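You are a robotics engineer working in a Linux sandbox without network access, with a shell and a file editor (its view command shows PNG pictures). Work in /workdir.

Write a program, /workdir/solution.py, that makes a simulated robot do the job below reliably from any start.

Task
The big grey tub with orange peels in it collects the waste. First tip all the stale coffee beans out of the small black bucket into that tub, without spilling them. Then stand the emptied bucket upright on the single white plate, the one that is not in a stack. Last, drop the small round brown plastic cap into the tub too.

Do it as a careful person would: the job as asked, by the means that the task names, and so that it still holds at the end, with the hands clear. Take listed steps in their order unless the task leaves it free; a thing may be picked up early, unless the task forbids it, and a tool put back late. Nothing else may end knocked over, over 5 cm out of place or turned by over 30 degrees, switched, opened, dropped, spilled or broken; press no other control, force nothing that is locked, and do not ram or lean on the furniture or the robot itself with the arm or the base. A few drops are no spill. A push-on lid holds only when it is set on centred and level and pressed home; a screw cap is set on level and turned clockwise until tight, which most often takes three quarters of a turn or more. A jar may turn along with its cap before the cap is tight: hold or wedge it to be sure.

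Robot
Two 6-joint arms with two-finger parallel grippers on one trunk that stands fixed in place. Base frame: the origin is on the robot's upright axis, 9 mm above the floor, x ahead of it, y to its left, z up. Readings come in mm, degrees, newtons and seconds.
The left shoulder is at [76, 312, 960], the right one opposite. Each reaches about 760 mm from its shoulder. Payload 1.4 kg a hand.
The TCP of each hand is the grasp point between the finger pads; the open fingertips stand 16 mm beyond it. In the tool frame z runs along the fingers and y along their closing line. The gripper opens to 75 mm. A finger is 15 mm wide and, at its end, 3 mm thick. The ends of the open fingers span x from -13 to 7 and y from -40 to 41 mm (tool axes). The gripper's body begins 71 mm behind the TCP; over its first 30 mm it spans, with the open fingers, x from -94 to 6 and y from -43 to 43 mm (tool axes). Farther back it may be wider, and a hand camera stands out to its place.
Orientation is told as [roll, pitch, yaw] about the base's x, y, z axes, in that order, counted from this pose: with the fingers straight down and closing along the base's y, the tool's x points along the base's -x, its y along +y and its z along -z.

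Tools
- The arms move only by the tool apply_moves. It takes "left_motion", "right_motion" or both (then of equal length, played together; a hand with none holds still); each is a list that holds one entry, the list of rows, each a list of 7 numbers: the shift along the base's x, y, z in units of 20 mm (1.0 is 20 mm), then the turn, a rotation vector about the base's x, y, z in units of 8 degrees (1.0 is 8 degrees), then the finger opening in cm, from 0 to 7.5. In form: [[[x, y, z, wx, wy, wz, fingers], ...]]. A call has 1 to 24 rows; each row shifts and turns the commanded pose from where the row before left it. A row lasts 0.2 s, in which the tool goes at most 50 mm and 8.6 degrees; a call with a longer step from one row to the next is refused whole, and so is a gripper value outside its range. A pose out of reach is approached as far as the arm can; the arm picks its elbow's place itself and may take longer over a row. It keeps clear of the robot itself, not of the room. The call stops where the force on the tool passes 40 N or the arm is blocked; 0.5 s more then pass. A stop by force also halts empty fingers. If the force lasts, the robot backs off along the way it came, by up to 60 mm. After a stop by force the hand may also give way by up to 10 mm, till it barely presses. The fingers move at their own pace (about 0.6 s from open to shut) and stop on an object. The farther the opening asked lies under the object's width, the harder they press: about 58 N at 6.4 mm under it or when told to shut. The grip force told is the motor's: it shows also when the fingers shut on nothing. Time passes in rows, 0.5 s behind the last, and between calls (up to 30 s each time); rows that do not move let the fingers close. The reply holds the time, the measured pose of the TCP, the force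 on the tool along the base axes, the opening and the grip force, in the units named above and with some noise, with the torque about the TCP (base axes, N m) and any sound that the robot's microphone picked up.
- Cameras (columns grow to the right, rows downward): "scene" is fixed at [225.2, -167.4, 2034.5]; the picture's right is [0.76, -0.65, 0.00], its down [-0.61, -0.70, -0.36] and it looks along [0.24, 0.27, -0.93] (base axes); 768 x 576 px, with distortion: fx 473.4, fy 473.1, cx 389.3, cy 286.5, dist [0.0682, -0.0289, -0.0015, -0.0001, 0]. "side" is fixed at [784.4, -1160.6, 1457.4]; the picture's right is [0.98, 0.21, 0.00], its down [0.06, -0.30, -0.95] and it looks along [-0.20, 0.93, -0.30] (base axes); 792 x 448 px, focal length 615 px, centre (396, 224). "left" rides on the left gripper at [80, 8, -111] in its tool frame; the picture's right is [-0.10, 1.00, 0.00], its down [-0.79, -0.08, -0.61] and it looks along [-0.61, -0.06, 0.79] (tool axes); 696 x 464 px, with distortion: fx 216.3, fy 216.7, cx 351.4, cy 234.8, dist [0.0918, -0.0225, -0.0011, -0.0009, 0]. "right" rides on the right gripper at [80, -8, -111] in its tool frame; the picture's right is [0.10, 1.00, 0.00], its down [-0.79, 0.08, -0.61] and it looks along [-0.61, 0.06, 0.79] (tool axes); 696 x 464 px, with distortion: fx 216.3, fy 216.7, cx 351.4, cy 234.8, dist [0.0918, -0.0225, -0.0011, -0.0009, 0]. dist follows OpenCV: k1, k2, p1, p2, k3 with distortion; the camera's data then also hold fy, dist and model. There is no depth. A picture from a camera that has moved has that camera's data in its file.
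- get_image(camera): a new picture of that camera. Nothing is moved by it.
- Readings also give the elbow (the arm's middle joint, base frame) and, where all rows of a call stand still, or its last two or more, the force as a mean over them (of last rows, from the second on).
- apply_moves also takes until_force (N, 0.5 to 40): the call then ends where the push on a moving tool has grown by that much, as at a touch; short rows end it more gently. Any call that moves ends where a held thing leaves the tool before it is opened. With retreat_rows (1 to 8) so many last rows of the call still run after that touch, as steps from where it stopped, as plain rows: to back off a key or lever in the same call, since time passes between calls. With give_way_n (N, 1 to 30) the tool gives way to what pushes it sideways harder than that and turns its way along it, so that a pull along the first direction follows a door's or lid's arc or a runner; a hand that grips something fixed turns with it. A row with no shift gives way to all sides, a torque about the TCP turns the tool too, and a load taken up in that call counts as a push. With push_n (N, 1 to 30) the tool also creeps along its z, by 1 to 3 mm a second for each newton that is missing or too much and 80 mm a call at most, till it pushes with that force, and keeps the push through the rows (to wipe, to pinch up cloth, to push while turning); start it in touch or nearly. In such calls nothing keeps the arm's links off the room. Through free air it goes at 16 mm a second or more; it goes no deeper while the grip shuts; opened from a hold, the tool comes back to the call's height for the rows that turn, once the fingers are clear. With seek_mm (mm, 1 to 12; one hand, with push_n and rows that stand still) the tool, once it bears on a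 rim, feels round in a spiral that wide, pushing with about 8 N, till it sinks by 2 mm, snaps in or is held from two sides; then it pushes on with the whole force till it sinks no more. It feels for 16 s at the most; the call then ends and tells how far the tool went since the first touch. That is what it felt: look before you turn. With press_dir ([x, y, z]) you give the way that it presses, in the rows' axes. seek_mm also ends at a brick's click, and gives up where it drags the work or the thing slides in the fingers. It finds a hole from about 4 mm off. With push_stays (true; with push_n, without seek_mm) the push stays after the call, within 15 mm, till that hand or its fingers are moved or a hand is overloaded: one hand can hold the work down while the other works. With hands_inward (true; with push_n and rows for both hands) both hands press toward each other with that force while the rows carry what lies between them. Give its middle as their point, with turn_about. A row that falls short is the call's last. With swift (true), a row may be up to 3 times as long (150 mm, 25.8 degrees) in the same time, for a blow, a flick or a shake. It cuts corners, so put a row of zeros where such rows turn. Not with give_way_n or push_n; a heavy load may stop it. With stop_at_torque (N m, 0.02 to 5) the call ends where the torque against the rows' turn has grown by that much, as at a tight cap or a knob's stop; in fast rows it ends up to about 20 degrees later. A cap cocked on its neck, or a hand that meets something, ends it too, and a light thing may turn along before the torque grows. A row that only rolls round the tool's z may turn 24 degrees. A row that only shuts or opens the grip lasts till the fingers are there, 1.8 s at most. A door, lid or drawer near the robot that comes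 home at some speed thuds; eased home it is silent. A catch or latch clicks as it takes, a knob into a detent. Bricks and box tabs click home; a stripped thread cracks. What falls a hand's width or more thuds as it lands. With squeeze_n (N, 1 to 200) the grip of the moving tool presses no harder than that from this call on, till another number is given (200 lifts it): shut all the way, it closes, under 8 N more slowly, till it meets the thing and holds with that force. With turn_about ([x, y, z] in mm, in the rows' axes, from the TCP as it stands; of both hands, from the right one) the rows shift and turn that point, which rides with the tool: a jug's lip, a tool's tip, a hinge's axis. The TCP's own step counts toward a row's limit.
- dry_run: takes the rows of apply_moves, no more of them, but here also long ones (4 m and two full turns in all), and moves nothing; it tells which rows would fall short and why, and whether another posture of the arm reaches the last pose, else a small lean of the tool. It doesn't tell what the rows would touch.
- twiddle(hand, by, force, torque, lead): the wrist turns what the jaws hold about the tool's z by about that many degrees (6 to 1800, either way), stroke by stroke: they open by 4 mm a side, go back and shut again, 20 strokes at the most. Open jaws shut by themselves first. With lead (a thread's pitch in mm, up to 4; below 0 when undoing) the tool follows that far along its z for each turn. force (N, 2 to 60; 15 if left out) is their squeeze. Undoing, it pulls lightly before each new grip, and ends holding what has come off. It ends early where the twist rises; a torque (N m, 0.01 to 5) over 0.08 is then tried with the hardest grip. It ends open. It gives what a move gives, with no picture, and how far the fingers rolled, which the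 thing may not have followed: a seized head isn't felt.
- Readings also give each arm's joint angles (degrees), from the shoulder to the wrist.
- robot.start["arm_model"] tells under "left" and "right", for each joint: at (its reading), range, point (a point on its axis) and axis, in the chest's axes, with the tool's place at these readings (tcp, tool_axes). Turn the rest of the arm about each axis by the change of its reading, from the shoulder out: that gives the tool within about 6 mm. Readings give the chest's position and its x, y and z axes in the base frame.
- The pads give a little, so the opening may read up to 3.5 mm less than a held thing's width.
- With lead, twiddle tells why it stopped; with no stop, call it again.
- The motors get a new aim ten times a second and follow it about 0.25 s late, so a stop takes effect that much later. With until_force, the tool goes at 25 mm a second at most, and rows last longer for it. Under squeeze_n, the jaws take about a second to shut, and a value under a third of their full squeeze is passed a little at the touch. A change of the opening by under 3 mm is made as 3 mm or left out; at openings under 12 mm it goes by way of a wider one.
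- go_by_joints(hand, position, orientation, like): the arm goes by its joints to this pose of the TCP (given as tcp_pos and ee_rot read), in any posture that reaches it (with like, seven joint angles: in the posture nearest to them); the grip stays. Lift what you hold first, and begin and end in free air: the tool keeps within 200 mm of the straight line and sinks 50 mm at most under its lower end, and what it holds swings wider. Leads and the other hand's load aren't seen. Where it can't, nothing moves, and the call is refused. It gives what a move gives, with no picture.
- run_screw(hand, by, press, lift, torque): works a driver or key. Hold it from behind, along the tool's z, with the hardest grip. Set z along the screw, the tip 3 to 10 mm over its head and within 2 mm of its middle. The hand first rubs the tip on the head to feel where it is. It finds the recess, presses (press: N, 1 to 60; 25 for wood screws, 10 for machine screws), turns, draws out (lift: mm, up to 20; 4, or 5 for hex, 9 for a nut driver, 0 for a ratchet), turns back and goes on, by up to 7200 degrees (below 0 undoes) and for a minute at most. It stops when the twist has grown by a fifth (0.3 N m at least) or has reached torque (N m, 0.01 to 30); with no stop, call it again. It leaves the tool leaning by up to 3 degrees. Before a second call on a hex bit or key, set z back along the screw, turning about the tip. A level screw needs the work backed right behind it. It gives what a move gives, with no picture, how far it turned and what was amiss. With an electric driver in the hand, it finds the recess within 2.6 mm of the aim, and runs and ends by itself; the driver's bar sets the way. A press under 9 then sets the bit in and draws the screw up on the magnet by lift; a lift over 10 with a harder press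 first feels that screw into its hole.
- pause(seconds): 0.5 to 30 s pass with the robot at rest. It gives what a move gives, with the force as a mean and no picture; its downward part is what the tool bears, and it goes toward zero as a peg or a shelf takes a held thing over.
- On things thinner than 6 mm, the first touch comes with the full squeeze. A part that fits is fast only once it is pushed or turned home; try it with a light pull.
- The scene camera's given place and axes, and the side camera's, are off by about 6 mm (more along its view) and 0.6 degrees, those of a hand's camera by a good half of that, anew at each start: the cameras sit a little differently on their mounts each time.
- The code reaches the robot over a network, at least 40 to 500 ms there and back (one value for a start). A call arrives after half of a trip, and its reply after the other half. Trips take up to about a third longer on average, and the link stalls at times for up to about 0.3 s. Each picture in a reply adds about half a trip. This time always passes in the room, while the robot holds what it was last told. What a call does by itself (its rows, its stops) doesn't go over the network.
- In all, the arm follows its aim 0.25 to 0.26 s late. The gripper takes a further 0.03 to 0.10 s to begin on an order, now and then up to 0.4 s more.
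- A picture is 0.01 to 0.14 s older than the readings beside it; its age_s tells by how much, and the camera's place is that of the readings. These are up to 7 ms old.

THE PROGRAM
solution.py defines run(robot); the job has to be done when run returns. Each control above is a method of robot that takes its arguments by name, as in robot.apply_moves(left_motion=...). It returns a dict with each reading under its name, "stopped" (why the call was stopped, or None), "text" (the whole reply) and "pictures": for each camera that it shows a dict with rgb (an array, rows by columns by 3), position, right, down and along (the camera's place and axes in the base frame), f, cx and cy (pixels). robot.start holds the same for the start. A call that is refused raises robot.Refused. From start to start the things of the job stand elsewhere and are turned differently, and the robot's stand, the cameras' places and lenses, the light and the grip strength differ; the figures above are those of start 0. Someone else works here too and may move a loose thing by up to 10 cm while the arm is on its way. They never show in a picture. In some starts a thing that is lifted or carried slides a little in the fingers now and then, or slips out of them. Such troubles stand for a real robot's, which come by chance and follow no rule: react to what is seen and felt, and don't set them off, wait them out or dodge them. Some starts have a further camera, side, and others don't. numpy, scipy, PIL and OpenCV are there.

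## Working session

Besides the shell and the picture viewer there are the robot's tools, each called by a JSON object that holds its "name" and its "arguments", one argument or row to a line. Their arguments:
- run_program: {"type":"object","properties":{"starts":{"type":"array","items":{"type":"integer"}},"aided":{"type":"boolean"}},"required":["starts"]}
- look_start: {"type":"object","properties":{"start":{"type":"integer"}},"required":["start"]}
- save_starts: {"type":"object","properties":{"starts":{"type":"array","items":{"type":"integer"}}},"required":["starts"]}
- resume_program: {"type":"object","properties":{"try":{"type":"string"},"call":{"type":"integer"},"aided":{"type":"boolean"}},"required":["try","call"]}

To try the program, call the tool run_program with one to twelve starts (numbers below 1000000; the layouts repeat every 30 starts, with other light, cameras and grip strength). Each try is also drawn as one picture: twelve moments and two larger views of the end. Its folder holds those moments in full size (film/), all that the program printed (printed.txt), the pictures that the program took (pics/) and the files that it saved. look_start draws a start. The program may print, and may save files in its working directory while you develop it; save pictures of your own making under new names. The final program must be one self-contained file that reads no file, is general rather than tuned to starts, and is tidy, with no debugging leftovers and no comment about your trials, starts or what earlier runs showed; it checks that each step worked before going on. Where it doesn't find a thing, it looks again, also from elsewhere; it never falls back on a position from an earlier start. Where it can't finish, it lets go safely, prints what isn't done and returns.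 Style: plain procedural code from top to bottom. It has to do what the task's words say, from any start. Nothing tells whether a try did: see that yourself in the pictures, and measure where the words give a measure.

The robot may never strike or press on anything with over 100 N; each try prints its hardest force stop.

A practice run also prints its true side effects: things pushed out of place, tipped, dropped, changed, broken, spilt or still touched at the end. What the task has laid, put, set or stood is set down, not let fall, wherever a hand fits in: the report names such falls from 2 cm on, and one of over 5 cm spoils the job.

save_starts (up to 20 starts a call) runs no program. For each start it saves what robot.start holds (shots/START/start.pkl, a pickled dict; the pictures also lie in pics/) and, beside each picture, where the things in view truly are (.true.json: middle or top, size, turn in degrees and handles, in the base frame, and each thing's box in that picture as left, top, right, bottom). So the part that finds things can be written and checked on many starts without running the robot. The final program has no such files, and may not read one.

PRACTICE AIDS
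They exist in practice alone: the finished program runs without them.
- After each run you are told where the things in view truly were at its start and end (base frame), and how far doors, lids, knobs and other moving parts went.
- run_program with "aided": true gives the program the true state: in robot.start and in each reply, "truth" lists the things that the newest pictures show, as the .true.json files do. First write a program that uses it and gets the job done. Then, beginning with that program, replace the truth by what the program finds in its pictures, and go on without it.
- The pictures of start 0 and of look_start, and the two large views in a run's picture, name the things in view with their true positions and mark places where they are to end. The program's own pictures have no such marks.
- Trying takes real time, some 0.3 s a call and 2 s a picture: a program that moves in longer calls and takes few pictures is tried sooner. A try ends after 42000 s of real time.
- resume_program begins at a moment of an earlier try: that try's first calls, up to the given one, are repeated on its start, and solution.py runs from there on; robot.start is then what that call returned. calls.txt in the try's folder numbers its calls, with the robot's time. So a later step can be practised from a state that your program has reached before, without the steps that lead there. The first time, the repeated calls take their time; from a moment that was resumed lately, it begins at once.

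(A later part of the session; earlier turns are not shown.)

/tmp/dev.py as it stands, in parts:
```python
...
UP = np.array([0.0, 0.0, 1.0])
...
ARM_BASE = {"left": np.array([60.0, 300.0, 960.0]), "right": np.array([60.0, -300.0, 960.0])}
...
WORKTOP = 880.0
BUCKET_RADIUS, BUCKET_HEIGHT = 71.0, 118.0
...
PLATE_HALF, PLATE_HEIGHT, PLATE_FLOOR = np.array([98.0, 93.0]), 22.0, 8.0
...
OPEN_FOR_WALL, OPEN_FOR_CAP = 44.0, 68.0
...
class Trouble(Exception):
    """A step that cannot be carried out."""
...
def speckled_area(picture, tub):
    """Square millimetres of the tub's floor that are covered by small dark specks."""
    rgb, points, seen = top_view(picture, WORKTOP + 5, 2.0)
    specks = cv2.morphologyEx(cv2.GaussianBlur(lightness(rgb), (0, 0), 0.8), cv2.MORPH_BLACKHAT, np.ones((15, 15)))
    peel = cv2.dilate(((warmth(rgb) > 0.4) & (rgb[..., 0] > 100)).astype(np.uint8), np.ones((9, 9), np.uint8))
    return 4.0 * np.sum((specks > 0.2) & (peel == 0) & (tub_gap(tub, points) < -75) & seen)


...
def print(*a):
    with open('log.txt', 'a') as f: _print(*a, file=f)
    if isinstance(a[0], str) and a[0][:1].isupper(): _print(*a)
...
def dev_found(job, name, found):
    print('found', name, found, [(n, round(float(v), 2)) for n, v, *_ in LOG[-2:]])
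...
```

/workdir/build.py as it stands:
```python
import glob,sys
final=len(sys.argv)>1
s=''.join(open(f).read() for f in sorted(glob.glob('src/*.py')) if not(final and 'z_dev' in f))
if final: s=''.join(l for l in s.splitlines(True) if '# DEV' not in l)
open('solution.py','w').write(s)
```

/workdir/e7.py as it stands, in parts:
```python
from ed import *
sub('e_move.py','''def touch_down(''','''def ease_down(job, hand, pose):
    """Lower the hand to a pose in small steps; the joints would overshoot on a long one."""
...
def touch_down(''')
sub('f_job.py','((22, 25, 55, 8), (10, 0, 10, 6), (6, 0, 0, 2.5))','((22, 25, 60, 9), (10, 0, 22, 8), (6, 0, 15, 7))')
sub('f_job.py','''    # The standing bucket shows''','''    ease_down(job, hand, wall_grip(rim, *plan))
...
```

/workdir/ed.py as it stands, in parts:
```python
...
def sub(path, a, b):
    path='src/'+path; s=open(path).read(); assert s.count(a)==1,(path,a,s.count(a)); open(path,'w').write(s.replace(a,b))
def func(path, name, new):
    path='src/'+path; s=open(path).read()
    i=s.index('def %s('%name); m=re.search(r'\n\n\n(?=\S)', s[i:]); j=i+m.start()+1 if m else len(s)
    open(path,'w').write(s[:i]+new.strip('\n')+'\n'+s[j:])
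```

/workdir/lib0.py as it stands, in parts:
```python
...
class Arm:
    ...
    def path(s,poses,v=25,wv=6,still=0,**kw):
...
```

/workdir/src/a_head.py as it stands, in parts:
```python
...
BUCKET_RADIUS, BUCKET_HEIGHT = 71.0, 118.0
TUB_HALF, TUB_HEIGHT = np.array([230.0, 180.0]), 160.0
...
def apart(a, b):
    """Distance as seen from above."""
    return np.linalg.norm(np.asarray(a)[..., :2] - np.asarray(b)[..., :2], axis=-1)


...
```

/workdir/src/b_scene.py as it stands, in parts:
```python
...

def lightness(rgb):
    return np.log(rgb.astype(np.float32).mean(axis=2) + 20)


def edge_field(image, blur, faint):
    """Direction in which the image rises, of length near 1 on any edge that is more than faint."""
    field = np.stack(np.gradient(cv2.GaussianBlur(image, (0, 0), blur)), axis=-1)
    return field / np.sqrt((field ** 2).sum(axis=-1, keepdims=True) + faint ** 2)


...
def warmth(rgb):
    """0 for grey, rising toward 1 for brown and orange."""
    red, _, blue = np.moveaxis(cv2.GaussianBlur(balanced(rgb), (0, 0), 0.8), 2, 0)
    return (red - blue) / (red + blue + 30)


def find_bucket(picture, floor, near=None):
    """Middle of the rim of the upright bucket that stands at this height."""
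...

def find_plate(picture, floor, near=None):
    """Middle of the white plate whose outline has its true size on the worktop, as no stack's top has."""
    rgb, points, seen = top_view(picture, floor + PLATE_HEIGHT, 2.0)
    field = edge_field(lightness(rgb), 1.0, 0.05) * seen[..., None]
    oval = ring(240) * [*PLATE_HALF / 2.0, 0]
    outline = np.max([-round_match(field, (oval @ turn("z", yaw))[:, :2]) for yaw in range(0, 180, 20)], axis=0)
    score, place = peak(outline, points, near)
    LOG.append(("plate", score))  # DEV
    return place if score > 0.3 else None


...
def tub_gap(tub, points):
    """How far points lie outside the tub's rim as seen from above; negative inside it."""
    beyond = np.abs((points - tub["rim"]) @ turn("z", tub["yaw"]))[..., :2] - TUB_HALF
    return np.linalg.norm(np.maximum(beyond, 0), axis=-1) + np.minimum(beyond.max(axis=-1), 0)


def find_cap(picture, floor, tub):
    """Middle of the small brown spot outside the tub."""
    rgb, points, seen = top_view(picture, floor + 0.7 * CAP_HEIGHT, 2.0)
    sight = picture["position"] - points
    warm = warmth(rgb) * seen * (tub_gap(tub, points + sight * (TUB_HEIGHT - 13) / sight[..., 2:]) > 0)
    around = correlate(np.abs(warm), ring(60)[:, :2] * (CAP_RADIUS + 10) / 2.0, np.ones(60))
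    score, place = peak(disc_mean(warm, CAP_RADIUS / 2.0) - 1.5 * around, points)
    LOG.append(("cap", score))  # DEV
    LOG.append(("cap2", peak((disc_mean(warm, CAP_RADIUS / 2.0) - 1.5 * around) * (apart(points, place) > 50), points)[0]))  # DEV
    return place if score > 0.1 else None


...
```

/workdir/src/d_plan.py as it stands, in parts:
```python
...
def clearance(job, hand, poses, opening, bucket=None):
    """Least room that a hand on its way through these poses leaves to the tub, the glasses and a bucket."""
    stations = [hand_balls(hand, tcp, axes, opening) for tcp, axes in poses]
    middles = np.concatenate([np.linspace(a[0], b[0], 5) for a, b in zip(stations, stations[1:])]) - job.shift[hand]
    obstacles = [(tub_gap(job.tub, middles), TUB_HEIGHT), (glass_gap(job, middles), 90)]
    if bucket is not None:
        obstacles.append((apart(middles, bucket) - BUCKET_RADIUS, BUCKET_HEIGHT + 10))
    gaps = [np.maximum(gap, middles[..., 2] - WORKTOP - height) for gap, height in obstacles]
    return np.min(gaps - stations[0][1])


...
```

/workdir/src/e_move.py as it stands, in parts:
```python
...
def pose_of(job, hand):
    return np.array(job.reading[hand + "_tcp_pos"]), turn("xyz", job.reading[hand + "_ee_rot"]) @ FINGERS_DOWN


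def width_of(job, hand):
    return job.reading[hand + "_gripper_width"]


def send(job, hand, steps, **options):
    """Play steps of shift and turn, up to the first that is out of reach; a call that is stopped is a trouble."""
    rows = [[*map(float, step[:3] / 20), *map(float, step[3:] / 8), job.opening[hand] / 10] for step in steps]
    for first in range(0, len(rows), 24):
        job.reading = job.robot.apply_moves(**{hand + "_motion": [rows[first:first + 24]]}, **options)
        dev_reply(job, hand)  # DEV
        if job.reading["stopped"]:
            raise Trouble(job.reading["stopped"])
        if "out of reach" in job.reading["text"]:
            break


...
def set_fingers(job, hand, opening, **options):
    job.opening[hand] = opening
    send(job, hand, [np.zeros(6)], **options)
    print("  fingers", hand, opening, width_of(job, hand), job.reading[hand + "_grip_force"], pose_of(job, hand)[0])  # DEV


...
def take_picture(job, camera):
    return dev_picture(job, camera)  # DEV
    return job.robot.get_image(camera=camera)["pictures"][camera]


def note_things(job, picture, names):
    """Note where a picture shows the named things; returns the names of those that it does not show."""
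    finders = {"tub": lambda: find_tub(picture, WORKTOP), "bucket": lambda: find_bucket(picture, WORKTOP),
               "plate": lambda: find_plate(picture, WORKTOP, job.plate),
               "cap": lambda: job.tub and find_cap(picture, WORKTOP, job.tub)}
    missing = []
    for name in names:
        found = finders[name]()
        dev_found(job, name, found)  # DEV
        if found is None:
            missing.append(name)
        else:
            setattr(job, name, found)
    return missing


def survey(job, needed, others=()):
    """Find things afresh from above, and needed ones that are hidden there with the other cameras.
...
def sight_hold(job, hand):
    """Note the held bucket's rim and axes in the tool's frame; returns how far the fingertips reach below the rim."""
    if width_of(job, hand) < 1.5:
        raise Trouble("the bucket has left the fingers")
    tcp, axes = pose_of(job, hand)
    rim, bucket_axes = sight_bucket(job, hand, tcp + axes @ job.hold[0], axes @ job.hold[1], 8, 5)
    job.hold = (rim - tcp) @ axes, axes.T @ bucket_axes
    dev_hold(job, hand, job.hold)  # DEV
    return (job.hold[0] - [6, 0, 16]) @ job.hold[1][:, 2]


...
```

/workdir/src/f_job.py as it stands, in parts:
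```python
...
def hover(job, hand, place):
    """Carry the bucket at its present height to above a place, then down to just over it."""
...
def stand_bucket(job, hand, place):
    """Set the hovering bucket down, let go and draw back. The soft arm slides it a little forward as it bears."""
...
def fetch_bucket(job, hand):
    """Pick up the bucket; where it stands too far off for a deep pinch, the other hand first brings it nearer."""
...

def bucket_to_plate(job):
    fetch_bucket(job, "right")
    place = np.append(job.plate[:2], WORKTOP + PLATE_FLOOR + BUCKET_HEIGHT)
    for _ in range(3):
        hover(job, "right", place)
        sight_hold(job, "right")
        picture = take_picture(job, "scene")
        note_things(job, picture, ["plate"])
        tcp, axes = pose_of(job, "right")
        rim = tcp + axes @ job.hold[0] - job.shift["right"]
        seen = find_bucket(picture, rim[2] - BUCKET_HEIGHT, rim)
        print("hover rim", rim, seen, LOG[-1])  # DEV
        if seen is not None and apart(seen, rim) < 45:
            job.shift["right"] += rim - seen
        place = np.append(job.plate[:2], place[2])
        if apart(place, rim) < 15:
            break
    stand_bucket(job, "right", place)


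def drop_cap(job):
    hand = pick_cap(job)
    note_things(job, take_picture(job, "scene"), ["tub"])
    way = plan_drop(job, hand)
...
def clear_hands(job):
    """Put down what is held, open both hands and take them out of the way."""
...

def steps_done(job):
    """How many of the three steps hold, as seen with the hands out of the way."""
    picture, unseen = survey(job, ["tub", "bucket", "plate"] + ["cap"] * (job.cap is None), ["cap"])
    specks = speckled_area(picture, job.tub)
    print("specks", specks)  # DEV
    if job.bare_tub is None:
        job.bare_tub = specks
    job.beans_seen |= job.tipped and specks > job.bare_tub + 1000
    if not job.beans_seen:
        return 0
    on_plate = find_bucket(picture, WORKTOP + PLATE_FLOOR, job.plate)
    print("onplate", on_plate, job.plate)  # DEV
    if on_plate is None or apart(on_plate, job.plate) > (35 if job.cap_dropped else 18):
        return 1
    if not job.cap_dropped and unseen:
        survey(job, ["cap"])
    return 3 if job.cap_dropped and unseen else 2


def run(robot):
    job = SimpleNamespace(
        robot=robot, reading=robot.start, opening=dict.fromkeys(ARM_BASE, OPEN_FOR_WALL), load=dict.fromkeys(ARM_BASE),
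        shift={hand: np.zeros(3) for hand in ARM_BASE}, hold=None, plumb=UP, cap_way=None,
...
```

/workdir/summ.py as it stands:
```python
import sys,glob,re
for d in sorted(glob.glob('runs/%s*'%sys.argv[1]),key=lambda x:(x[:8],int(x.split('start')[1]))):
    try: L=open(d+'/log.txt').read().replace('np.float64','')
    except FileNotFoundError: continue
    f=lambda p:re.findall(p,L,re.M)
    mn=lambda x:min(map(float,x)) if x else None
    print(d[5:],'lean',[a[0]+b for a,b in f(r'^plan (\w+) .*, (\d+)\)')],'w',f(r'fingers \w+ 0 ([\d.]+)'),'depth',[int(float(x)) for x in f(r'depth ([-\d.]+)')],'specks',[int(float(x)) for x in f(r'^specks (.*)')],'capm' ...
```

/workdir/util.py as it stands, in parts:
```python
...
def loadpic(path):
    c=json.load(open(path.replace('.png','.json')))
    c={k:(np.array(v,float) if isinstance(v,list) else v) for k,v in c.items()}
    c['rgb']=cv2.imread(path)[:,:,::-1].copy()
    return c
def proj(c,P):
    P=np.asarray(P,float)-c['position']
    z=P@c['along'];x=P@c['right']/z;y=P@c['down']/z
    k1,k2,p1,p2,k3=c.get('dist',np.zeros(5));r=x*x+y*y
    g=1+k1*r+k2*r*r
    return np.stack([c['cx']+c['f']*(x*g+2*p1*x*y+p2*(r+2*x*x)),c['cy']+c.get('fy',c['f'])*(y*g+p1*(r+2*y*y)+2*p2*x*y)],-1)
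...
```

```bash
cd /workdir && ls runs | tail -20; grep -n -E "onplate|found plate|found bucket|Setback|hover rim|specks" runs/015_start11/log.txt runs/015_start11/printed.txt | cut -c1-220 | head -90
```

```text
012_start1
012_start14
012_start18
012_start19
012_start3
012_start8
013_start18
014_start18
015_start11
015_start12
015_start13
015_start15
015_start16
015_start17
015_start20
015_start21
015_start4
015_start6
015_start7
015_start9
runs/015_start11/log.txt:6:found bucket [550. -26. 998.] [('tub', 0.64), ('bucket', 0.9)]
runs/015_start11/log.txt:7:found plate [ 472. -308.  902.] [('bucket', 0.9), ('plate', 0.85)]
runs/015_start11/log.txt:10:specks 1916.0
runs/015_start11/log.txt:58:found plate [ 472. -308.  902.] [('fit', 0.53), ('plate', 0.85)]
runs/015_start11/log.txt:73:found bucket [552. -26. 998.] [('tub', 0.64), ('bucket', 0.92)]
runs/015_start11/log.txt:74:found plate [ 472. -308.  902.] [('bucket', 0.92), ('plate', 0.85)]
runs/015_start11/log.txt:76:specks 12316.0
runs/015_start11/log.txt:77:onplate None [ 472. -308.  902.]
runs/015_start11/log.txt:104:found plate [ 472. -306.  902.] [('fit', 0.67), ('plate', 0.52)]
runs/015_start11/log.txt:105:hover rim [ 472.1 -307.7 1045. ] [ 474. -306. 1045.] ('bucket', 0.7483131885528564)
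runs/015_start11/log.txt:117:found bucket [ 472. -308.  998.] [('tub', 0.64), ('bucket', 0.87)]
runs/015_start11/log.txt:118:found plate None [('bucket', 0.87), ('plate', 0.22)]
runs/015_start11/log.txt:120:found plate None [('plate', 0.22), ('plate', 0.22)]
runs/015_start11/log.txt:122:found plate [ 500. -318.  902.] [('plate', 0.22), ('plate', 0.53)]
runs/015_start11/log.txt:124:specks 12244.0
runs/015_start11/log.txt:125:onplate [ 470. -304. 1006.] [ 500. -318.  902.]
runs/015_start11/log.txt:154:found plate [ 470. -304.  902.] [('fit', 0.64), ('plate', 0.48)]
runs/015_start11/log.txt:155:hover rim [ 499.7 -317.3 1052.2] [ 500.  -316.  1052.2] ('bucket', 0.7429136037826538)
runs/015_start11/log.txt:162:found plate [ 472. -306.  902.] [('fit', 0.67), ('plate', 0.47)]
runs/015_start11/log.txt:163:hover rim [ 466.7 -303.9 1045. ] [ 466. -308. 1045.] ('bucket', 0.7343231439590454)
runs/015_start11/log.txt:178:found bucket [ 476. -304.  998.] [('tub', 0.64), ('bucket', 0.84)]
runs/015_start11/log.txt:179:found plate None [('bucket', 0.84), ('plate', 0.18)]
runs/015_start11/log.txt:181:found plate None [('plate', 0.18), ('plate', 0.18)]
runs/015_start11/log.txt:183:found plate [ 500. -320.  902.] [('plate', 0.18), ('plate', 0.47)]
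runs/015_start11/log.txt:185:specks 12252.0
runs/015_start11/log.txt:186:onplate [ 474. -302. 1006.] [ 500. -320.  902.]
runs/015_start11/log.txt:215:found plate [ 470. -306.  902.] [('fit', 0.63), ('plate', 0.49)]
runs/015_start11/log.txt:216:hover rim [ 501.1 -320.3 1052. ] [ 500. -324. 1052.] ('bucket', 0.7456566691398621)
runs/015_start11/log.txt:223:found plate [ 472. -306.  902.] [('fit', 0.67), ('plate', 0.48)]
runs/015_start11/log.txt:224:hover rim [ 467.8 -306.1 1046.9] [ 470.  -302.  1046.9] ('bucket', 0.7322025895118713)
runs/015_start11/log.txt:240:found bucket [ 476. -308.  998.] [('tub', 0.64), ('bucket', 0.84)]
runs/015_start11/log.txt:241:found plate None [('bucket', 0.84), ('plate', 0.21)]
runs/015_start11/log.txt:243:found plate None [('plate', 0.21), ('plate', 0.22)]
runs/015_start11/log.txt:245:found plate [ 500. -320.  902.] [('plate', 0.22), ('plate', 0.46)]
runs/015_start11/log.txt:247:specks 12284.0
runs/015_start11/log.txt:248:onplate [ 476. -306. 1006.] [ 500. -320.  902.]
runs/015_start11/log.txt:277:found plate [ 470. -304.  902.] [('fit', 0.64), ('plate', 0.48)]
runs/015_start11/log.txt:278:hover rim [ 500.4 -320.1 1052.7] [ 500.  -324.  1052.7] ('bucket', 0.7640355229377747)
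runs/015_start11/log.txt:285:found plate [ 472. -306.  902.] [('fit', 0.69), ('plate', 0.49)]
runs/015_start11/log.txt:286:hover rim [ 466.9 -303.4 1045.6] [ 470.  -300.  1045.6] ('bucket', 0.738715410232544)
runs/015_start11/log.txt:302:found bucket [ 478. -308.  998.] [('tub', 0.64), ('bucket', 0.85)]
runs/015_start11/log.txt:303:found plate None [('bucket', 0.85), ('plate', 0.21)]
runs/015_start11/log.txt:305:found plate None [('plate', 0.21), ('plate', 0.21)]
runs/015_start11/log.txt:307:found plate [ 500. -318.  902.] [('plate', 0.21), ('plate', 0.45)]
runs/015_start11/log.txt:309:specks 12320.0
runs/015_start11/log.txt:310:onplate [ 476. -306. 1006.] [ 500. -318.  902.]
runs/015_start11/log.txt:339:found plate [ 470. -304.  902.] [('fit', 0.63), ('plate', 0.48)]
runs/015_start11/log.txt:340:hover rim [ 499.9 -318.  1052.8] [ 500.  -318.  1052.8] ('bucket', 0.7378089427947998)
runs/015_start11/log.txt:347:found plate [ 472. -306.  902.] [('fit', 0.65), ('plate', 0.48)]
runs/015_start11/log.txt:348:hover rim [ 469.5 -303.4 1045.6] [ 470.  -304.  1045.6] ('bucket', 0.7393629550933838)
runs/015_start11/log.txt:364:found bucket [ 476. -306.  998.] [('tub', 0.64), ('bucket', 0.86)]
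runs/015_start11/log.txt:365:found plate None [('bucket', 0.86), ('plate', 0.21)]
runs/015_start11/log.txt:367:found plate None [('plate', 0.21), ('plate', 0.2)]
runs/015_start11/log.txt:369:found plate [ 500. -320.  902.] [('plate', 0.2), ('plate', 0.47)]
runs/015_start11/log.txt:371:specks 12388.0
runs/015_start11/log.txt:372:onplate [ 476. -304. 1006.] [ 500. -320.  902.]
```

```bash
cd /workdir && ls runs/015_start11/pics | grep -v json | head -40; cat util.py; cat t_scene.py
```

```text
000_left.png
000_right.png
000_scene.png
000_side.png
005_scene.png
009_left.png
011_left.png
014_left.png
024_left.png
027_left.png
028_scene.png
031_left.png
044_left.png
045_scene.png
064_scene.png
068_right.png
070_right.png
073_right.png
081_right.png
084_right.png
085_scene.png
098_scene.png
099_scene.png
100_side.png
102_right.png
104_right.png
107_right.png
117_right.png
120_right.png
121_scene.png
124_right.png
125_scene.png
140_scene.png
141_scene.png
142_side.png
144_right.png
146_right.png
148_right.png
158_right.png
161_right.png
import numpy as np,cv2,json,pickle
def loadpic(path):
    c=json.load(open(path.replace('.png','.json')))
    c={k:(np.array(v,float) if isinstance(v,list) else v) for k,v in c.items()}
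    c['rgb']=cv2.imread(path)[:,:,::-1].copy()
    return c
def proj(c,P):
    P=np.asarray(P,float)-c['position']
    z=P@c['along'];x=P@c['right']/z;y=P@c['down']/z
    k1,k2,p1,p2,k3=c.get('dist',np.zeros(5));r=x*x+y*y
    g=1+k1*r+k2*r*r
    return np.stack([c['cx']+c['f']*(x*g+2*p1*x*y+p2*(r+2*x*x)),c['cy']+c.get('fy',c['f'])*(y*g+p1*(r+2*y*y)+2*p2*x*y)],-1)
def gam(c,g=0.6): return (255*(c/255.)**g).astype(np.uint8)
import pickle,json,glob,time,sys
LOG=[]
exec(open('src/a_head.py').read());exec(open('src/b_scene.py').read())
np.set_printoptions(precision=0,suppress=True,sign=' ')
for s in eval(sys.argv[1]):
    d=pickle.load(open(f'shots/{s}/start.pkl','rb'));c=d['pictures']['scene']
    T={t['name']:t for f in glob.glob(f'shots/{s}/pics/*.true.json') for t in json.load(open(f))['things']}
    LOG.clear();t=time.time()
    b,p,tub,g=[f(c,880.) for f in (find_bucket,find_plate,find_tub,find_glasses)];cap=tub and find_cap(c,880.,tub);o=p[:2]-T['breakfast plate']['centre'][:2]
    e=lambda v,n: 'NONE' if v is None else '%4d%4d'%tuple(v[:2]-T[n]['centre'][:2]-o*(n!='breakfast plate'))
    print('%3d'%s,e(b,'table bin'),'|',e(p,'breakfast plate'),'|',e(tub and tub['rim'],'bussing tub'),tub and '%5.1f'%((tub['yaw']-T['bussing tub']['yaw']+90)%180-90),'|',e(cap,'lid'),'|',' '.join('%.2f'%x[1] for x in LOG),len(g),len(g) and np.ptp(g,axis=0)[:2],'%.1fs'%(time.time()-t))
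```

```bash
cd /workdir && python3 -c "
from util import *
ims=[]
for n in ('064','085','098'):
    c=loadpic(f'runs/015_start11/pics/{n}_scene.png')
    u,v=proj(c,[472,-308,930]).astype(int)
    ims.append(cv2.resize(c['rgb'][v-80:v+80,u-80:u+80,::-1],None,fx=3,fy=3,interpolation=cv2.INTER_CUBIC))
cv2.imwrite('v/a.png',np.hstack(ims))
"; grep -h -B0 "found plate" runs/01[1-5]*/log.txt | sed 's/.*plate., //' | sort | uniq -c | head -40
```

```text
    173 --
      2 0.18)]
      1 0.2)]
      4 0.21)]
      3 0.22)]
      3 0.28)]
      4 0.29)]
      1 0.3)]
      1 0.31)]
      1 0.33)]
      2 0.36)]
      2 0.37)]
      2 0.41)]
      1 0.43)]
      1 0.44)]
      3 0.45)]
      2 0.46)]
      4 0.47)]
      9 0.48)]
      2 0.49)]
      2 0.5)]
      3 0.51)]
      5 0.52)]
      2 0.53)]
      5 0.54)]
      3 0.55)]
      2 0.56)]
      1 0.57)]
      1 0.58)]
      5 0.59)]
      2 0.6)]
      2 0.62)]
      4 0.64)]
      3 0.67)]
      4 0.68)]
     10 0.69)]
      7 0.72)]
      1 0.73)]
      4 0.74)]
     10 0.75)]
```

View /workdir/v/a.png

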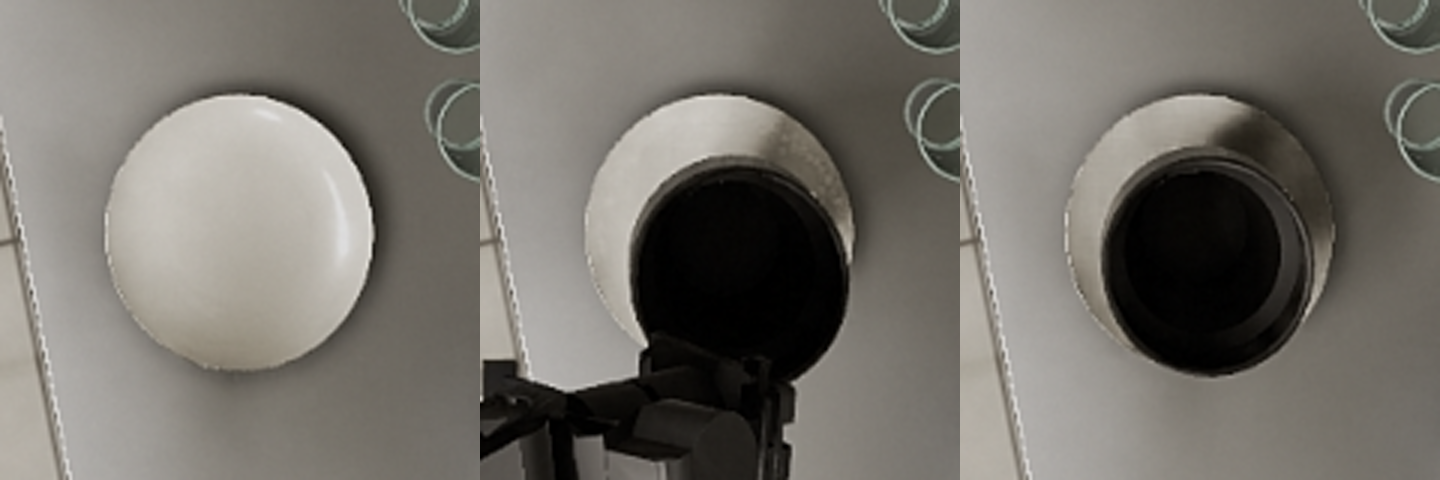

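```bash
cd /workdir && python3 summ.py 015; for s in 15 17; do echo == $s; grep -n -B14 -A12 "Setback" runs/015_start$s/log.txt | cut -c1-230 | sed 's/np.float64//g'; done
```

```text
015_start4 lean ['l54', 'r45', 'r50'] w ['12.1', '4.1', '38.5', '0.0'] depth [26, 26, 24, 24, 25, 25] specks [2024, 11548, 11508, 11408, 12224] capm ['0.34', '0.33'] bm 0.5 pl 0.29 oor 0 t 222.0
015_start6 lean ['l54', 'r50'] w ['9.6', '11.9', '38.3', '0.7'] depth [26, 27, 26, 25, 27, 28] specks [364, 9584, 9536, 10480] capm ['0.35', '0.35'] bm 0.59 pl 0.54 oor 0 t 220.4
015_start7 lean ['l54', 'r45'] w ['13.0', '9.9', '38.5', '0.0'] depth [33, 33, 35, 33, 24, 25] specks [1680, 9672, 9676, 10720] capm ['0.36', '0.33'] bm 0.5 pl 0.41 oor 0 t 200.8
015_start9 lean ['l54', 'r45'] w ['11.2', '4.0', '38.1', '0.0'] depth [33, 34, 34, 34, 30, 30] specks [848, 9076, 9388, 9760] capm ['0.34', '0.32'] bm 0.49 pl 0.6 oor 0 t 205.8
015_start11 lean ['l54', 'r45', 'r45', 'r45', 'r45', 'r45'] w ['10.1', '4.2', '4.2', '4.2', '4.2', '4.2'] depth [36, 35, 35, 34, 32, 32, 31, 30, 31, 32, 32, 33, 31, 30, 31, 31, 31, 31] specks [1916, 12316, 12244, 12252, 12284, 12320, 12388] capm [] bm 0.51 pl 0.18 oor 0 t 343.1
015_start12 lean ['l60', 'r45'] w ['4.8', '7.2', '38.7', '0.0'] depth [32, 32, 32, 32, 24, 24] specks [644, 9484, 9492, 8872] capm ['0.32', '0.32'] bm 0.18 pl 0.52 oor 0 t 231.2
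015_start13 lean ['l54', 'r45'] w ['4.6', '10.1', '38.2', '0.0'] depth [29, 31, 30, 30, 26, 27] specks [568, 11816, 11700, 12696] capm ['0.35', '0.34'] bm 0.63 pl 0.56 oor 0 t 236.7
015_start15 lean ['l57', 'r45', 'l54', 'r45'] w ['11.5', '4.2', '10.3', '4.2', '38.2', '0.0'] depth [26, 28, 26, 26, 27, 26, 25, 16] specks [380, 400, 11084, 11000, 11380] capm ['0.34', '0.32'] bm 0.44 pl 0.31 oor 0 t 283.0
015_start16 lean ['l54', 'r45', 'r45'] w ['11.2', '8.8', '38.4', '0.0'] depth [31, 30, 30, 32, 27, 26] specks [440, 10596, 10688, 10680, 10616] capm ['0.38', '0.35'] bm 0.23 pl 0.37 oor 0 t 249.2
015_start17 lean ['l54', 'l54', 'l54', 'r50'] w ['9.2', '4.8', '7.1', '10.9', '38.6', '0.0'] depth [11, 28, 23, 24, 24, 25, 27, 26] specks [772, 776, 848, 8640, 8524, 9032] capm ['0.35', '0.35'] bm 0.33 pl 0.55 oor 0 t 306.6
015_start20 lean ['r54', 'l54', 'r45'] w ['4.2', '9.9', '4.2', '38.4', '0.0'] depth [25, 29, 29, 29, 30, 25, 25] specks [1752, 11988, 11928, 13056] capm ['0.34', '0.33'] bm 0.45 pl 0.41 oor 0 t 271.5
015_start21 lean ['l54', 'r45'] w ['5.1', '4.3', '38.6', '0.0'] depth [21, 21, 22, 23, 30, 29] specks [1112, 9120, 9168, 10252] capm ['0.34', '0.33'] bm 0.6 pl 0.36 oor 0 t 200.3
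== 15
23-  mv 29.8 left [ 570.2  -95.1 1019.3] err [-1.  -0.7  2.1] [-0.1 -0.3  0.2] F [-4.7, 3.3, -3.5] w 44.1 [36 50 40 32 83 -5]
24-   ease [-1.  -0.7 17.1]
25-   ease [ 0.  -0.2 17.2]
26-   ease [-0.8  0.3 10.4]
27-   ease [-0.3 -0.2  7.4]
28-   ease [ 0.3 -0.2  2.8]
29-   ease [ 0.2 -0.1  1.2]
30-  fingers left 0 11.5 60.2 [ 570.9  -95.  1003.1]
31-  mv 36.8 left [ 566.5  -92.9 1013.5] err [ -4.4   2.1 -19.3] [ 1.8  3.  -0.3] F [6.2, -5.0, -0.5] w 11.5 [36 45 53 23 81 -4]
32-  mv 38.1 left [ 571.   -95.1 1031.2] err [ 0.1 -0.1 -1.6] [-0.3  0.2  0.1] F [9.7, -8.0, 0.4] w 10.9 [36 44 54 20 82 -4]
33-  pic left ([625.0, -51.0, 967.0], 8, [894.0, 1040.0]) ([469.0, 22.0, 891.0], 0, [882.0, 900.0])
34-fit 4 bucket left [ 611.3  -50.2 1043.6] moved [ 0.2 -7.8  1.4] tilt [-8.5  7.3] match 0.73
35-hold left [-9.8 60.2 -8.6] up [-79.  -2. -61.] depth 26.5 w 10.9
36-  !! 41.1 stopped in row 5 (left hand) the held thing left the tool; the commanded pose is now the measured one
37:Setback: stopped in row 5 (left hand): the held thing left the tool; the commanded pose is now the measured one
38-  fingers left 44.0 44.5 0.0 [ 574.9  -99.4 1133.2]
39-  mv 49.8 left [ 238.5  511.8 1160.2] err [-1.5 -2.7  0.2] [ 0.4 -0.  -0.4] F [0.1, -2.4, -6.2] w 44.5 [-50 -22  90  64  90   0]
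40-  pic scene ([580.0, -139.0, 941.0], 0, [882.0, 1000.0]) ([469.0, 22.0, 891.0], 0, [882.0, 900.0])
41-found tub {'rim': array([ 668.,  311., 1040.]), 'yaw': (-1.5)} [('fit', 0.73), ('tub', 0.77)]
42-found bucket [ 588. -136.  998.] [('tub', 0.77), ('bucket', 0.86)]
43-found plate [ 548. -296.  902.] [('bucket', 0.86), ('plate', 0.9)]
44-found cap [474.   26.  892.6] [('cap', 0.3), ('cap2', 0.05)]
45-specks 400.0
46-plan right ((2.2551110020919545), 45)
47-  mv 57.7 right [ 508.  -205.6 1111.5] err [-3.1 -1.5 -0.1] [-0.   0.2  0.3] F [-2.9, -1.0, -1.8] w 44.1 [14 15 66 55 98  8]
48-  pic right ([580.0, -139.0, 941.0], 0, [882.0, 1000.0]) ([469.0, 22.0, 891.0], 0, [882.0, 900.0])
49-fit 5 bucket right [ 574.2 -142.   991.3] moved [-13.8  -6.   -6.7] tilt [0.2 0.7] match 0.75
== 17
18-  mv 26.6 left [570.5  -4.3 992.3] err [ 1.8 -2.4 -5.1] [ 0.3  0.6 -0.7] F [-5.6, 3.5, -1.9] w 44.0 [29 37 67 24 80 -7]
19-  pic left ([609.0, 48.0, 937.0], 0, [878.0, 996.0]) ([473.0, 54.0, 887.0], 0, [878.0, 896.0])
20-fit 3 bucket left [608.1  51.9 989.8] moved [2.1 0.3 1.7] tilt [1.1 0.3] match 0.46
21-fit 4 bucket left [608.1  51.8 989.8] moved [2.1 0.2 1.7] tilt [1.3 0.2] match 0.46
22-fit 5 bucket left [608.4  51.8 989.3] moved [2.4 0.2 1.2] tilt [1.2 0.1] match 0.47
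23-  mv 29.4 left [572.2  -3.4 988. ] err [ 1.4 -1.8 -4.1] [ 0.2  0.  -0.3] F [5.5, -1.8, 0.9] w 44.0 [29 37 69 22 81 -7]
24-   ease [ 1.4 -1.8 10.9]
25-   ease [ 0.2 -0.1  3.2]
26-   ease [-0.1 -0.5  0.9]
27-  fingers left 0 9.2 53.3 [571.   -2.  978.1]
28-  mv 34.3 left [567.6   0.2 993.9] err [-3.4  2.2 -9.1] [0.7 1.3 0. ] F [-1.1, 0.6, -1.9] w 9.7 [28 37 66 26 81 -7]
29-  pic left ([606.0, 49.0, 939.0], 2, [876.0, 1002.0]) ([473.0, 54.0, 887.0], 0, [878.0, 896.0])
30-fit 6 bucket left [607.7  51.8 990.9] moved [  2.8  -2.1 -14.5] tilt [ 3.3 -2.3] match 0.69
31-hold left [ 3.2 65.4 -0.1] up [-83.  -0. -56.] depth 11.2 w 9.7
32:Setback: the bucket has slid to the fingertips
33-  mv 37.2 left [ 557.6    2.1 1031.9] err [  0.7   1.3 -11.6] [0.8 1.6 0.3] F [11.0, -4.7, 3.2] w 4.2 [29 33 64 30 80 -5]
34-  mv 38.2 left [ 557.5    0.8 1035.2] err [0.6 0.  1.7] [0.  0.2 0.3] F [7.1, -3.1, 1.1] w 4.2 [29 32 66 27 80 -5]
35-  mv 39.7 left [ 552.9    3.  1017.2] err [-1.7  0.3 -0.4] [0.1 0.3 0.2] F [7.9, -3.0, 1.0] w 4.2 [29 30 72 22 80 -5]
36-  mv 41.2 left [ 552.8    1.9 1008.4] err [-1.8 -0.8  4.8] [-0.6 -0.3 -0.4] F [5.7, -4.2, 0.6] w 4.2 [29 30 76 19 80 -5]
37-   down 0 [-1.3 -1.5 12.8] [7.2, -3.6, 0.2] ([594.0, 46.0, 950.0], 2, [888.0, 1013.0])
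38-   down 0 [-1.1  0.   8.7] [6.4, -4.0, 0.7] ([594.0, 47.0, 946.0], 2, [884.0, 1009.0])
39-   down 0 [-1.3 -0.1  4.5] [3.2, -2.1, -0.3] ([593.0, 47.0, 942.0], 2, [880.0, 1005.0])
40-   down 0 [-1.1 -0.2  1.4] [3.6, -1.5, -0.3] ([594.0, 47.0, 939.0], 2, [877.0, 1002.0])
41-   down 1 [ 0.2 -1.   1.2] [4.2, -2.4, 1.0] ([595.0, 46.0, 939.0], 3, [876.0, 1003.0])
42-   down 2 [ 2.7 -1.8  0.7] [0.1, -1.2, -0.4] ([598.0, 45.0, 940.0], 4, [876.0, 1004.0])
43-  fingers left 34 34.2 0.1 [556.8   1.4 996.9]
44-  mv 52.6 left [ 496.4   53.7 1137. ] err [ 4.5 -2.6  5.1] [-0.4 -1.2  0.2] F [-5.2, 1.9, -6.5] w 34.2 [26 14 71 37 78 -7]
--
65-   ease [ 0.4 -0.9  8.8]
66-   ease [-0.4  0.3  3.1]
67-   ease [ 0.1 -0.2  3.6]
68-   ease [ 0.  -0.2  1. ]
69-  fingers left 0 4.8 53.1 [560.8  -5.8 975.9]
70-  mv 84.0 left [555.8  -2.7 982.7] err [ -5.    3.1 -19.3] [1.4 2.7 0. ] F [-5.9, 2.9, -3.7] w 4.8 [29 35 71 24 81 -6]
71-  mv 85.5 left [558.8  -4.8 987.8] err [ -2.    1.  -14.2] [0.6 1.8 0.3] F [-2.6, 1.8, -4.6] w 4.8 [29 35 71 23 81 -6]
72-  mv 86.7 left [561.8  -6.3 999.4] err [ 1.  -0.5 -2.6] [-0.3  0.4  0.2] F [3.9, -1.7, -1.6] w 4.8 [29 34 70 22 81 -6]
73-  pic left ([595.0, 44.0, 960.0], 2, [898.0, 1022.0]) ([473.0, 54.0, 887.0], 0, [878.0, 896.0])
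74-fit 10 bucket left [ 595.    49.4 1013.3] moved [-4.6  1.7  2.6] tilt [ 0.7 -0.4] match 0.49
75-fit 11 bucket left [ 594.9   49.5 1013.4] moved [-4.6  1.8  2.6] tilt [ 0.5 -0.4] match 0.49
76-fit 12 bucket left [ 586.4   49.3 1024.5] moved [-13.1   1.6  13.7] tilt [-8.7  4.5] match 0.33
77-hold left [ -5.8  63.9 -17. ] up [-82.  -1. -57.] depth 28.0 w 4.8
78-  !! 90.9 stopped in row 4 (left hand) the held thing left the tool; the commanded pose is now the measured one
79:Setback: stopped in row 4 (left hand): the held thing left the tool; the commanded pose is now the measured one
80-  fingers left 44.0 44.2 0.1 [ 568.7   -8.9 1096.8]
81-  mv 99.6 left [ 238.7  513.7 1158.5] err [-1.3 -0.8 -1.5] [-0.   0.4 -0. ] F [0.3, 0.3, 1.0] w 44.2 [-50 -21  89  64  90   0]
82-  pic scene ([577.0, -3.0, 937.0], 0, [878.0, 996.0]) ([473.0, 54.0, 887.0], 0, [878.0, 896.0])
83-found tub {'rim': array([ 671.,  332., 1040.]), 'yaw': (-1.5)} [('fit', 0.33), ('tub', 0.7)]
84-found bucket [584.  -8. 998.] [('tub', 0.7), ('bucket', 0.84)]
85-found plate [ 520. -246.  902.] [('bucket', 0.84), ('plate', 0.76)]
86-found cap [478.   48.  892.6] [('cap', 0.28), ('cap2', 0.05)]
87-specks 848.0
88-plan left ((-45.04477878254896), 54)
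89-  mv 109.8 left [ 476.6    8.8 1098.9] err [-3.4  2.  -1.1] [0.1 0.5 0.4] F [-7.0, 3.4, -3.6] w 44.2 [32 18 71 38 80 -7]
90-  pic left ([577.0, -3.0, 937.0], 0, [878.0, 996.0]) ([473.0, 54.0, 887.0], 0, [878.0, 896.0])
91-fit 13 bucket left [574.6   3.6 986.6] moved [-4.   3.6 -1.2] tilt [1.2 0.2] match 0.80
```

```bash
cd /workdir && cat ed.py && cp -r src src_bak2 && cat > /tmp/e.py <<'EOF'
from ed import *
B='b_scene'
import glob
def F(n): return glob.glob('src/%s*'%n)[0]
def rep(n,a,b):
    s=open(F(n)).read(); assert s.count(a)==1,(s.count(a),a); open(F(n),'w').write(s.replace(a,b))
rep('b','''def lightness(rgb):''','''def sight_line(picture, points, height):
    """Where the camera's lines of sight to these points pass this height."""
    sight = picture["position"] - points
    return points + sight * (height - points[..., 2:]) / sight[..., 2:]


def lightness(rgb):''')
rep('b','''def find_plate(picture, floor, near=None):''','''def find_plate(picture, floor, near, bucket):''')
rep('b','''    field = edge_field(lightness(rgb), 1.0, 0.05) * seen[..., None]
    oval''','''    if bucket is not None:
        for height in bucket[2] - np.array([0, 20, 40]):
            seen &= apart(sight_line(picture, points, height), bucket) > BUCKET_RADIUS + 8
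    field = edge_field(lightness(rgb), 1.0, 0.05) * seen[..., None]
    oval''')
rep('b','''    sight = picture["position"] - points
    warm = warmth(rgb) * seen * (tub_gap(tub, points + sight * (TUB_HEIGHT - 13) / sight[..., 2:]) > 0)
''','''    warm = warmth(rgb) * seen * (tub_gap(tub, sight_line(picture, points, floor + TUB_HEIGHT)) > 0)
''')
EOF
python3 - <<'EOF'
import sys; sys.path.insert(0,'.'); exec(open('/tmp/e.py').read())
EOF
cat > t_plate.py <<'EOF'
import glob,sys
from util import *
LOG=[]
exec(open('src/a_head.py').read());exec(open('src/b_scene.py').read())
from multiprocessing import Pool
def one(d):
    cv2.setNumThreads(1)
    fs=sorted(glob.glob(d+'/pics/*_scene.png'))
    c0,c=loadpic(fs[0]),loadpic(fs[-1])
    p0=find_plate(c0,880.,None,None)
    b=find_bucket(c,880.)
    p1=find_plate(c,880.,p0,None);s1=LOG[-1][1]
    p2=find_plate(c,880.,p0,b);s2=LOG[-1][1]
    return d[5:],'%.2f %.2f'%(s1,s2),None if p2 is None else (p2-p0)[:2]
for r in Pool(4).map(one,sorted(glob.glob('runs/01[125]*'))): print(*r)
EOF
python3 t_plate.py
```

```text
import re
def sub(path, a, b):
    path='src/'+path; s=open(path).read(); assert s.count(a)==1,(path,a,s.count(a)); open(path,'w').write(s.replace(a,b))
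def func(path, name, new):
    path='src/'+path; s=open(path).read()
    i=s.index('def %s('%name); m=re.search(r'\n\n\n(?=\S)', s[i:]); j=i+m.start()+1 if m else len(s)
    open(path,'w').write(s[:i]+new.strip('\n')+'\n'+s[j:])
011_start2 0.28 0.44 [-2.  2.]
011_start22 0.69 0.67 [ 4. -2.]
011_start29 0.62 0.60 [-6. -2.]
011_start5 0.51 0.37 [2. 4.]
012_start1 0.68 0.60 [2. 2.]
012_start14 0.64 0.61 [2. 0.]
012_start18 0.54 0.51 [-6.  4.]
012_start19 0.44 0.41 [4. 2.]
012_start3 0.59 0.62 [-2.  2.]
012_start8 0.67 0.67 [0. 0.]
015_start11 0.20 0.32 [0. 0.]
015_start12 0.64 0.51 [-6.  0.]
015_start13 0.56 0.53 [-4.  2.]
015_start15 0.31 0.42 [-2.  2.]
015_start16 0.68 0.58 [-4.  2.]
015_start17 0.58 0.54 [2. 0.]
015_start20 0.43 0.45 [2. 2.]
015_start21 0.37 0.37 [0. 2.]
015_start4 0.29 0.33 [-4.  2.]
015_start6 0.55 0.55 [-6.  2.]
015_start7 0.47 0.44 [0. 2.]
015_start9 0.69 0.68 [-2.  2.]
```

```bash
cd /workdir && python3 - <<'EOF'
from ed import *
sub('e_move.py','find_plate(picture, WORKTOP, job.plate),','find_plate(picture, WORKTOP, job.plate, job.bucket),')
sub('e_move.py','''        job.reading = job.robot.apply_moves(**{hand + "_motion": [rows[first:first + 24]]}, **options)
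''','''        try:
            job.reading = job.robot.apply_moves(**{hand + "_motion": [rows[first:first + 24]]}, **options)
        except job.robot.Refused as refusal:
            raise Trouble(refusal) from refusal
''')
func('f_job.py','bucket_to_plate','''
def bucket_to_plate(job):
    """Stand the bucket on the plate, once the scene camera shows it hovering over the plate's middle."""
    fetch_bucket(job, "right")
    place = np.append(job.plate[:2], WORKTOP + PLATE_FLOOR + BUCKET_HEIGHT)
    for _ in range(3):
        hover(job, "right", place)
        sight_hold(job, "right")
        picture = take_picture(job, "scene")
        tcp, axes = pose_of(job, "right")
        rim = tcp + axes @ job.hold[0] - job.shift["right"]
        seen_rim = find_bucket(picture, rim[2] - BUCKET_HEIGHT, rim)
        print("hover rim", rim, seen_rim, LOG[-1])  # DEV
        if seen_rim is not None and apart(seen_rim, rim) < 45:
            job.shift["right"] += rim - seen_rim
        seen_plate = find_plate(picture, WORKTOP, job.plate, rim)
        dev_found(job, "plate", seen_plate)  # DEV
        if seen_plate is not None:
            job.plate, place[:2] = seen_plate, seen_plate[:2]
        if apart(place, rim) < 15:
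            break
    stand_bucket(job, "right", place)
''')
sub('f_job.py','''        if width_of(job, hand) < 1.5:
            break
        set_fingers(job, hand, OPEN_FOR_CAP)''','''        if width_of(job, hand) < 8:
            break
        set_fingers(job, hand, OPEN_FOR_CAP)''')
func('f_job.py','steps_done','''
def steps_done(job):
    """How many of the three steps hold, as seen with the hands out of the way."""
    picture, unseen = survey(job, ["tub", "bucket"], ["plate", "cap"])
    # The bucket may hide the plate that it stands on, and the tub hides the cap once that is in it.
    covered = {"plate": job.plate is not None and apart(job.plate, job.bucket) < 35, "cap": job.cap_dropped}
    lost = [name for name in unseen if not covered[name]]
    if lost:
        survey(job, lost)
    specks = speckled_area(picture, job.tub)
    print("specks", specks)  # DEV
    if job.bare_tub is None:
        job.bare_tub = specks
    job.beans_seen |= job.tipped and specks > job.bare_tub + 1500
    if not job.beans_seen:
        return 0
    on_plate = find_bucket(picture, WORKTOP + PLATE_FLOOR, job.plate)
    print("onplate", on_plate, job.plate)  # DEV
    if on_plate is None or apart(on_plate, job.plate) > (35 if job.cap_dropped else 20):
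        return 1
    return 3 if job.cap_dropped and "cap" in unseen else 2
''')
func('f_job.py','run','''
def take_stock(job):
    """Clear the hands and count the steps that hold; None if that fails time and again."""
    for _ in range(4):
        try:
            clear_hands(job)
            return steps_done(job)
        except Trouble as trouble:
            print("Setback:", trouble)
    return None


def run(robot):
    job = SimpleNamespace(
        robot=robot, reading=robot.start, opening=dict.fromkeys(ARM_BASE, OPEN_FOR_WALL), load=dict.fromkeys(ARM_BASE),
        shift={hand: np.zeros(3) for hand in ARM_BASE}, hold=None, plumb=UP, cap_way=None,
        tub=None, bucket=None, plate=None, cap=None, glasses=None,
        bare_tub=None, tipped=False, beans_seen=False, cap_dropped=False)
    steps = (tip_beans, bucket_to_plate, drop_cap)
    open_points = ("the beans are not in the tub", "the bucket is not on the plate", "the cap is not in the tub")
    done, tries = 0, [0, 0, 0]
    while (stock := take_stock(job)) is not None:
        done = stock
        if done == len(steps) or tries[done] == 6:
            break
        tries[done] += 1
        try:
            steps[done](job)
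        except Trouble as trouble:
            print("Setback:", trouble)
    print("Not done: " + "; ".join(open_points[done:]) if done < len(steps) else "Done.")
''')
EOF
python3 build.py && python3 -c "import solution" && python3 --version
```

```text
Python 3.13.15
```

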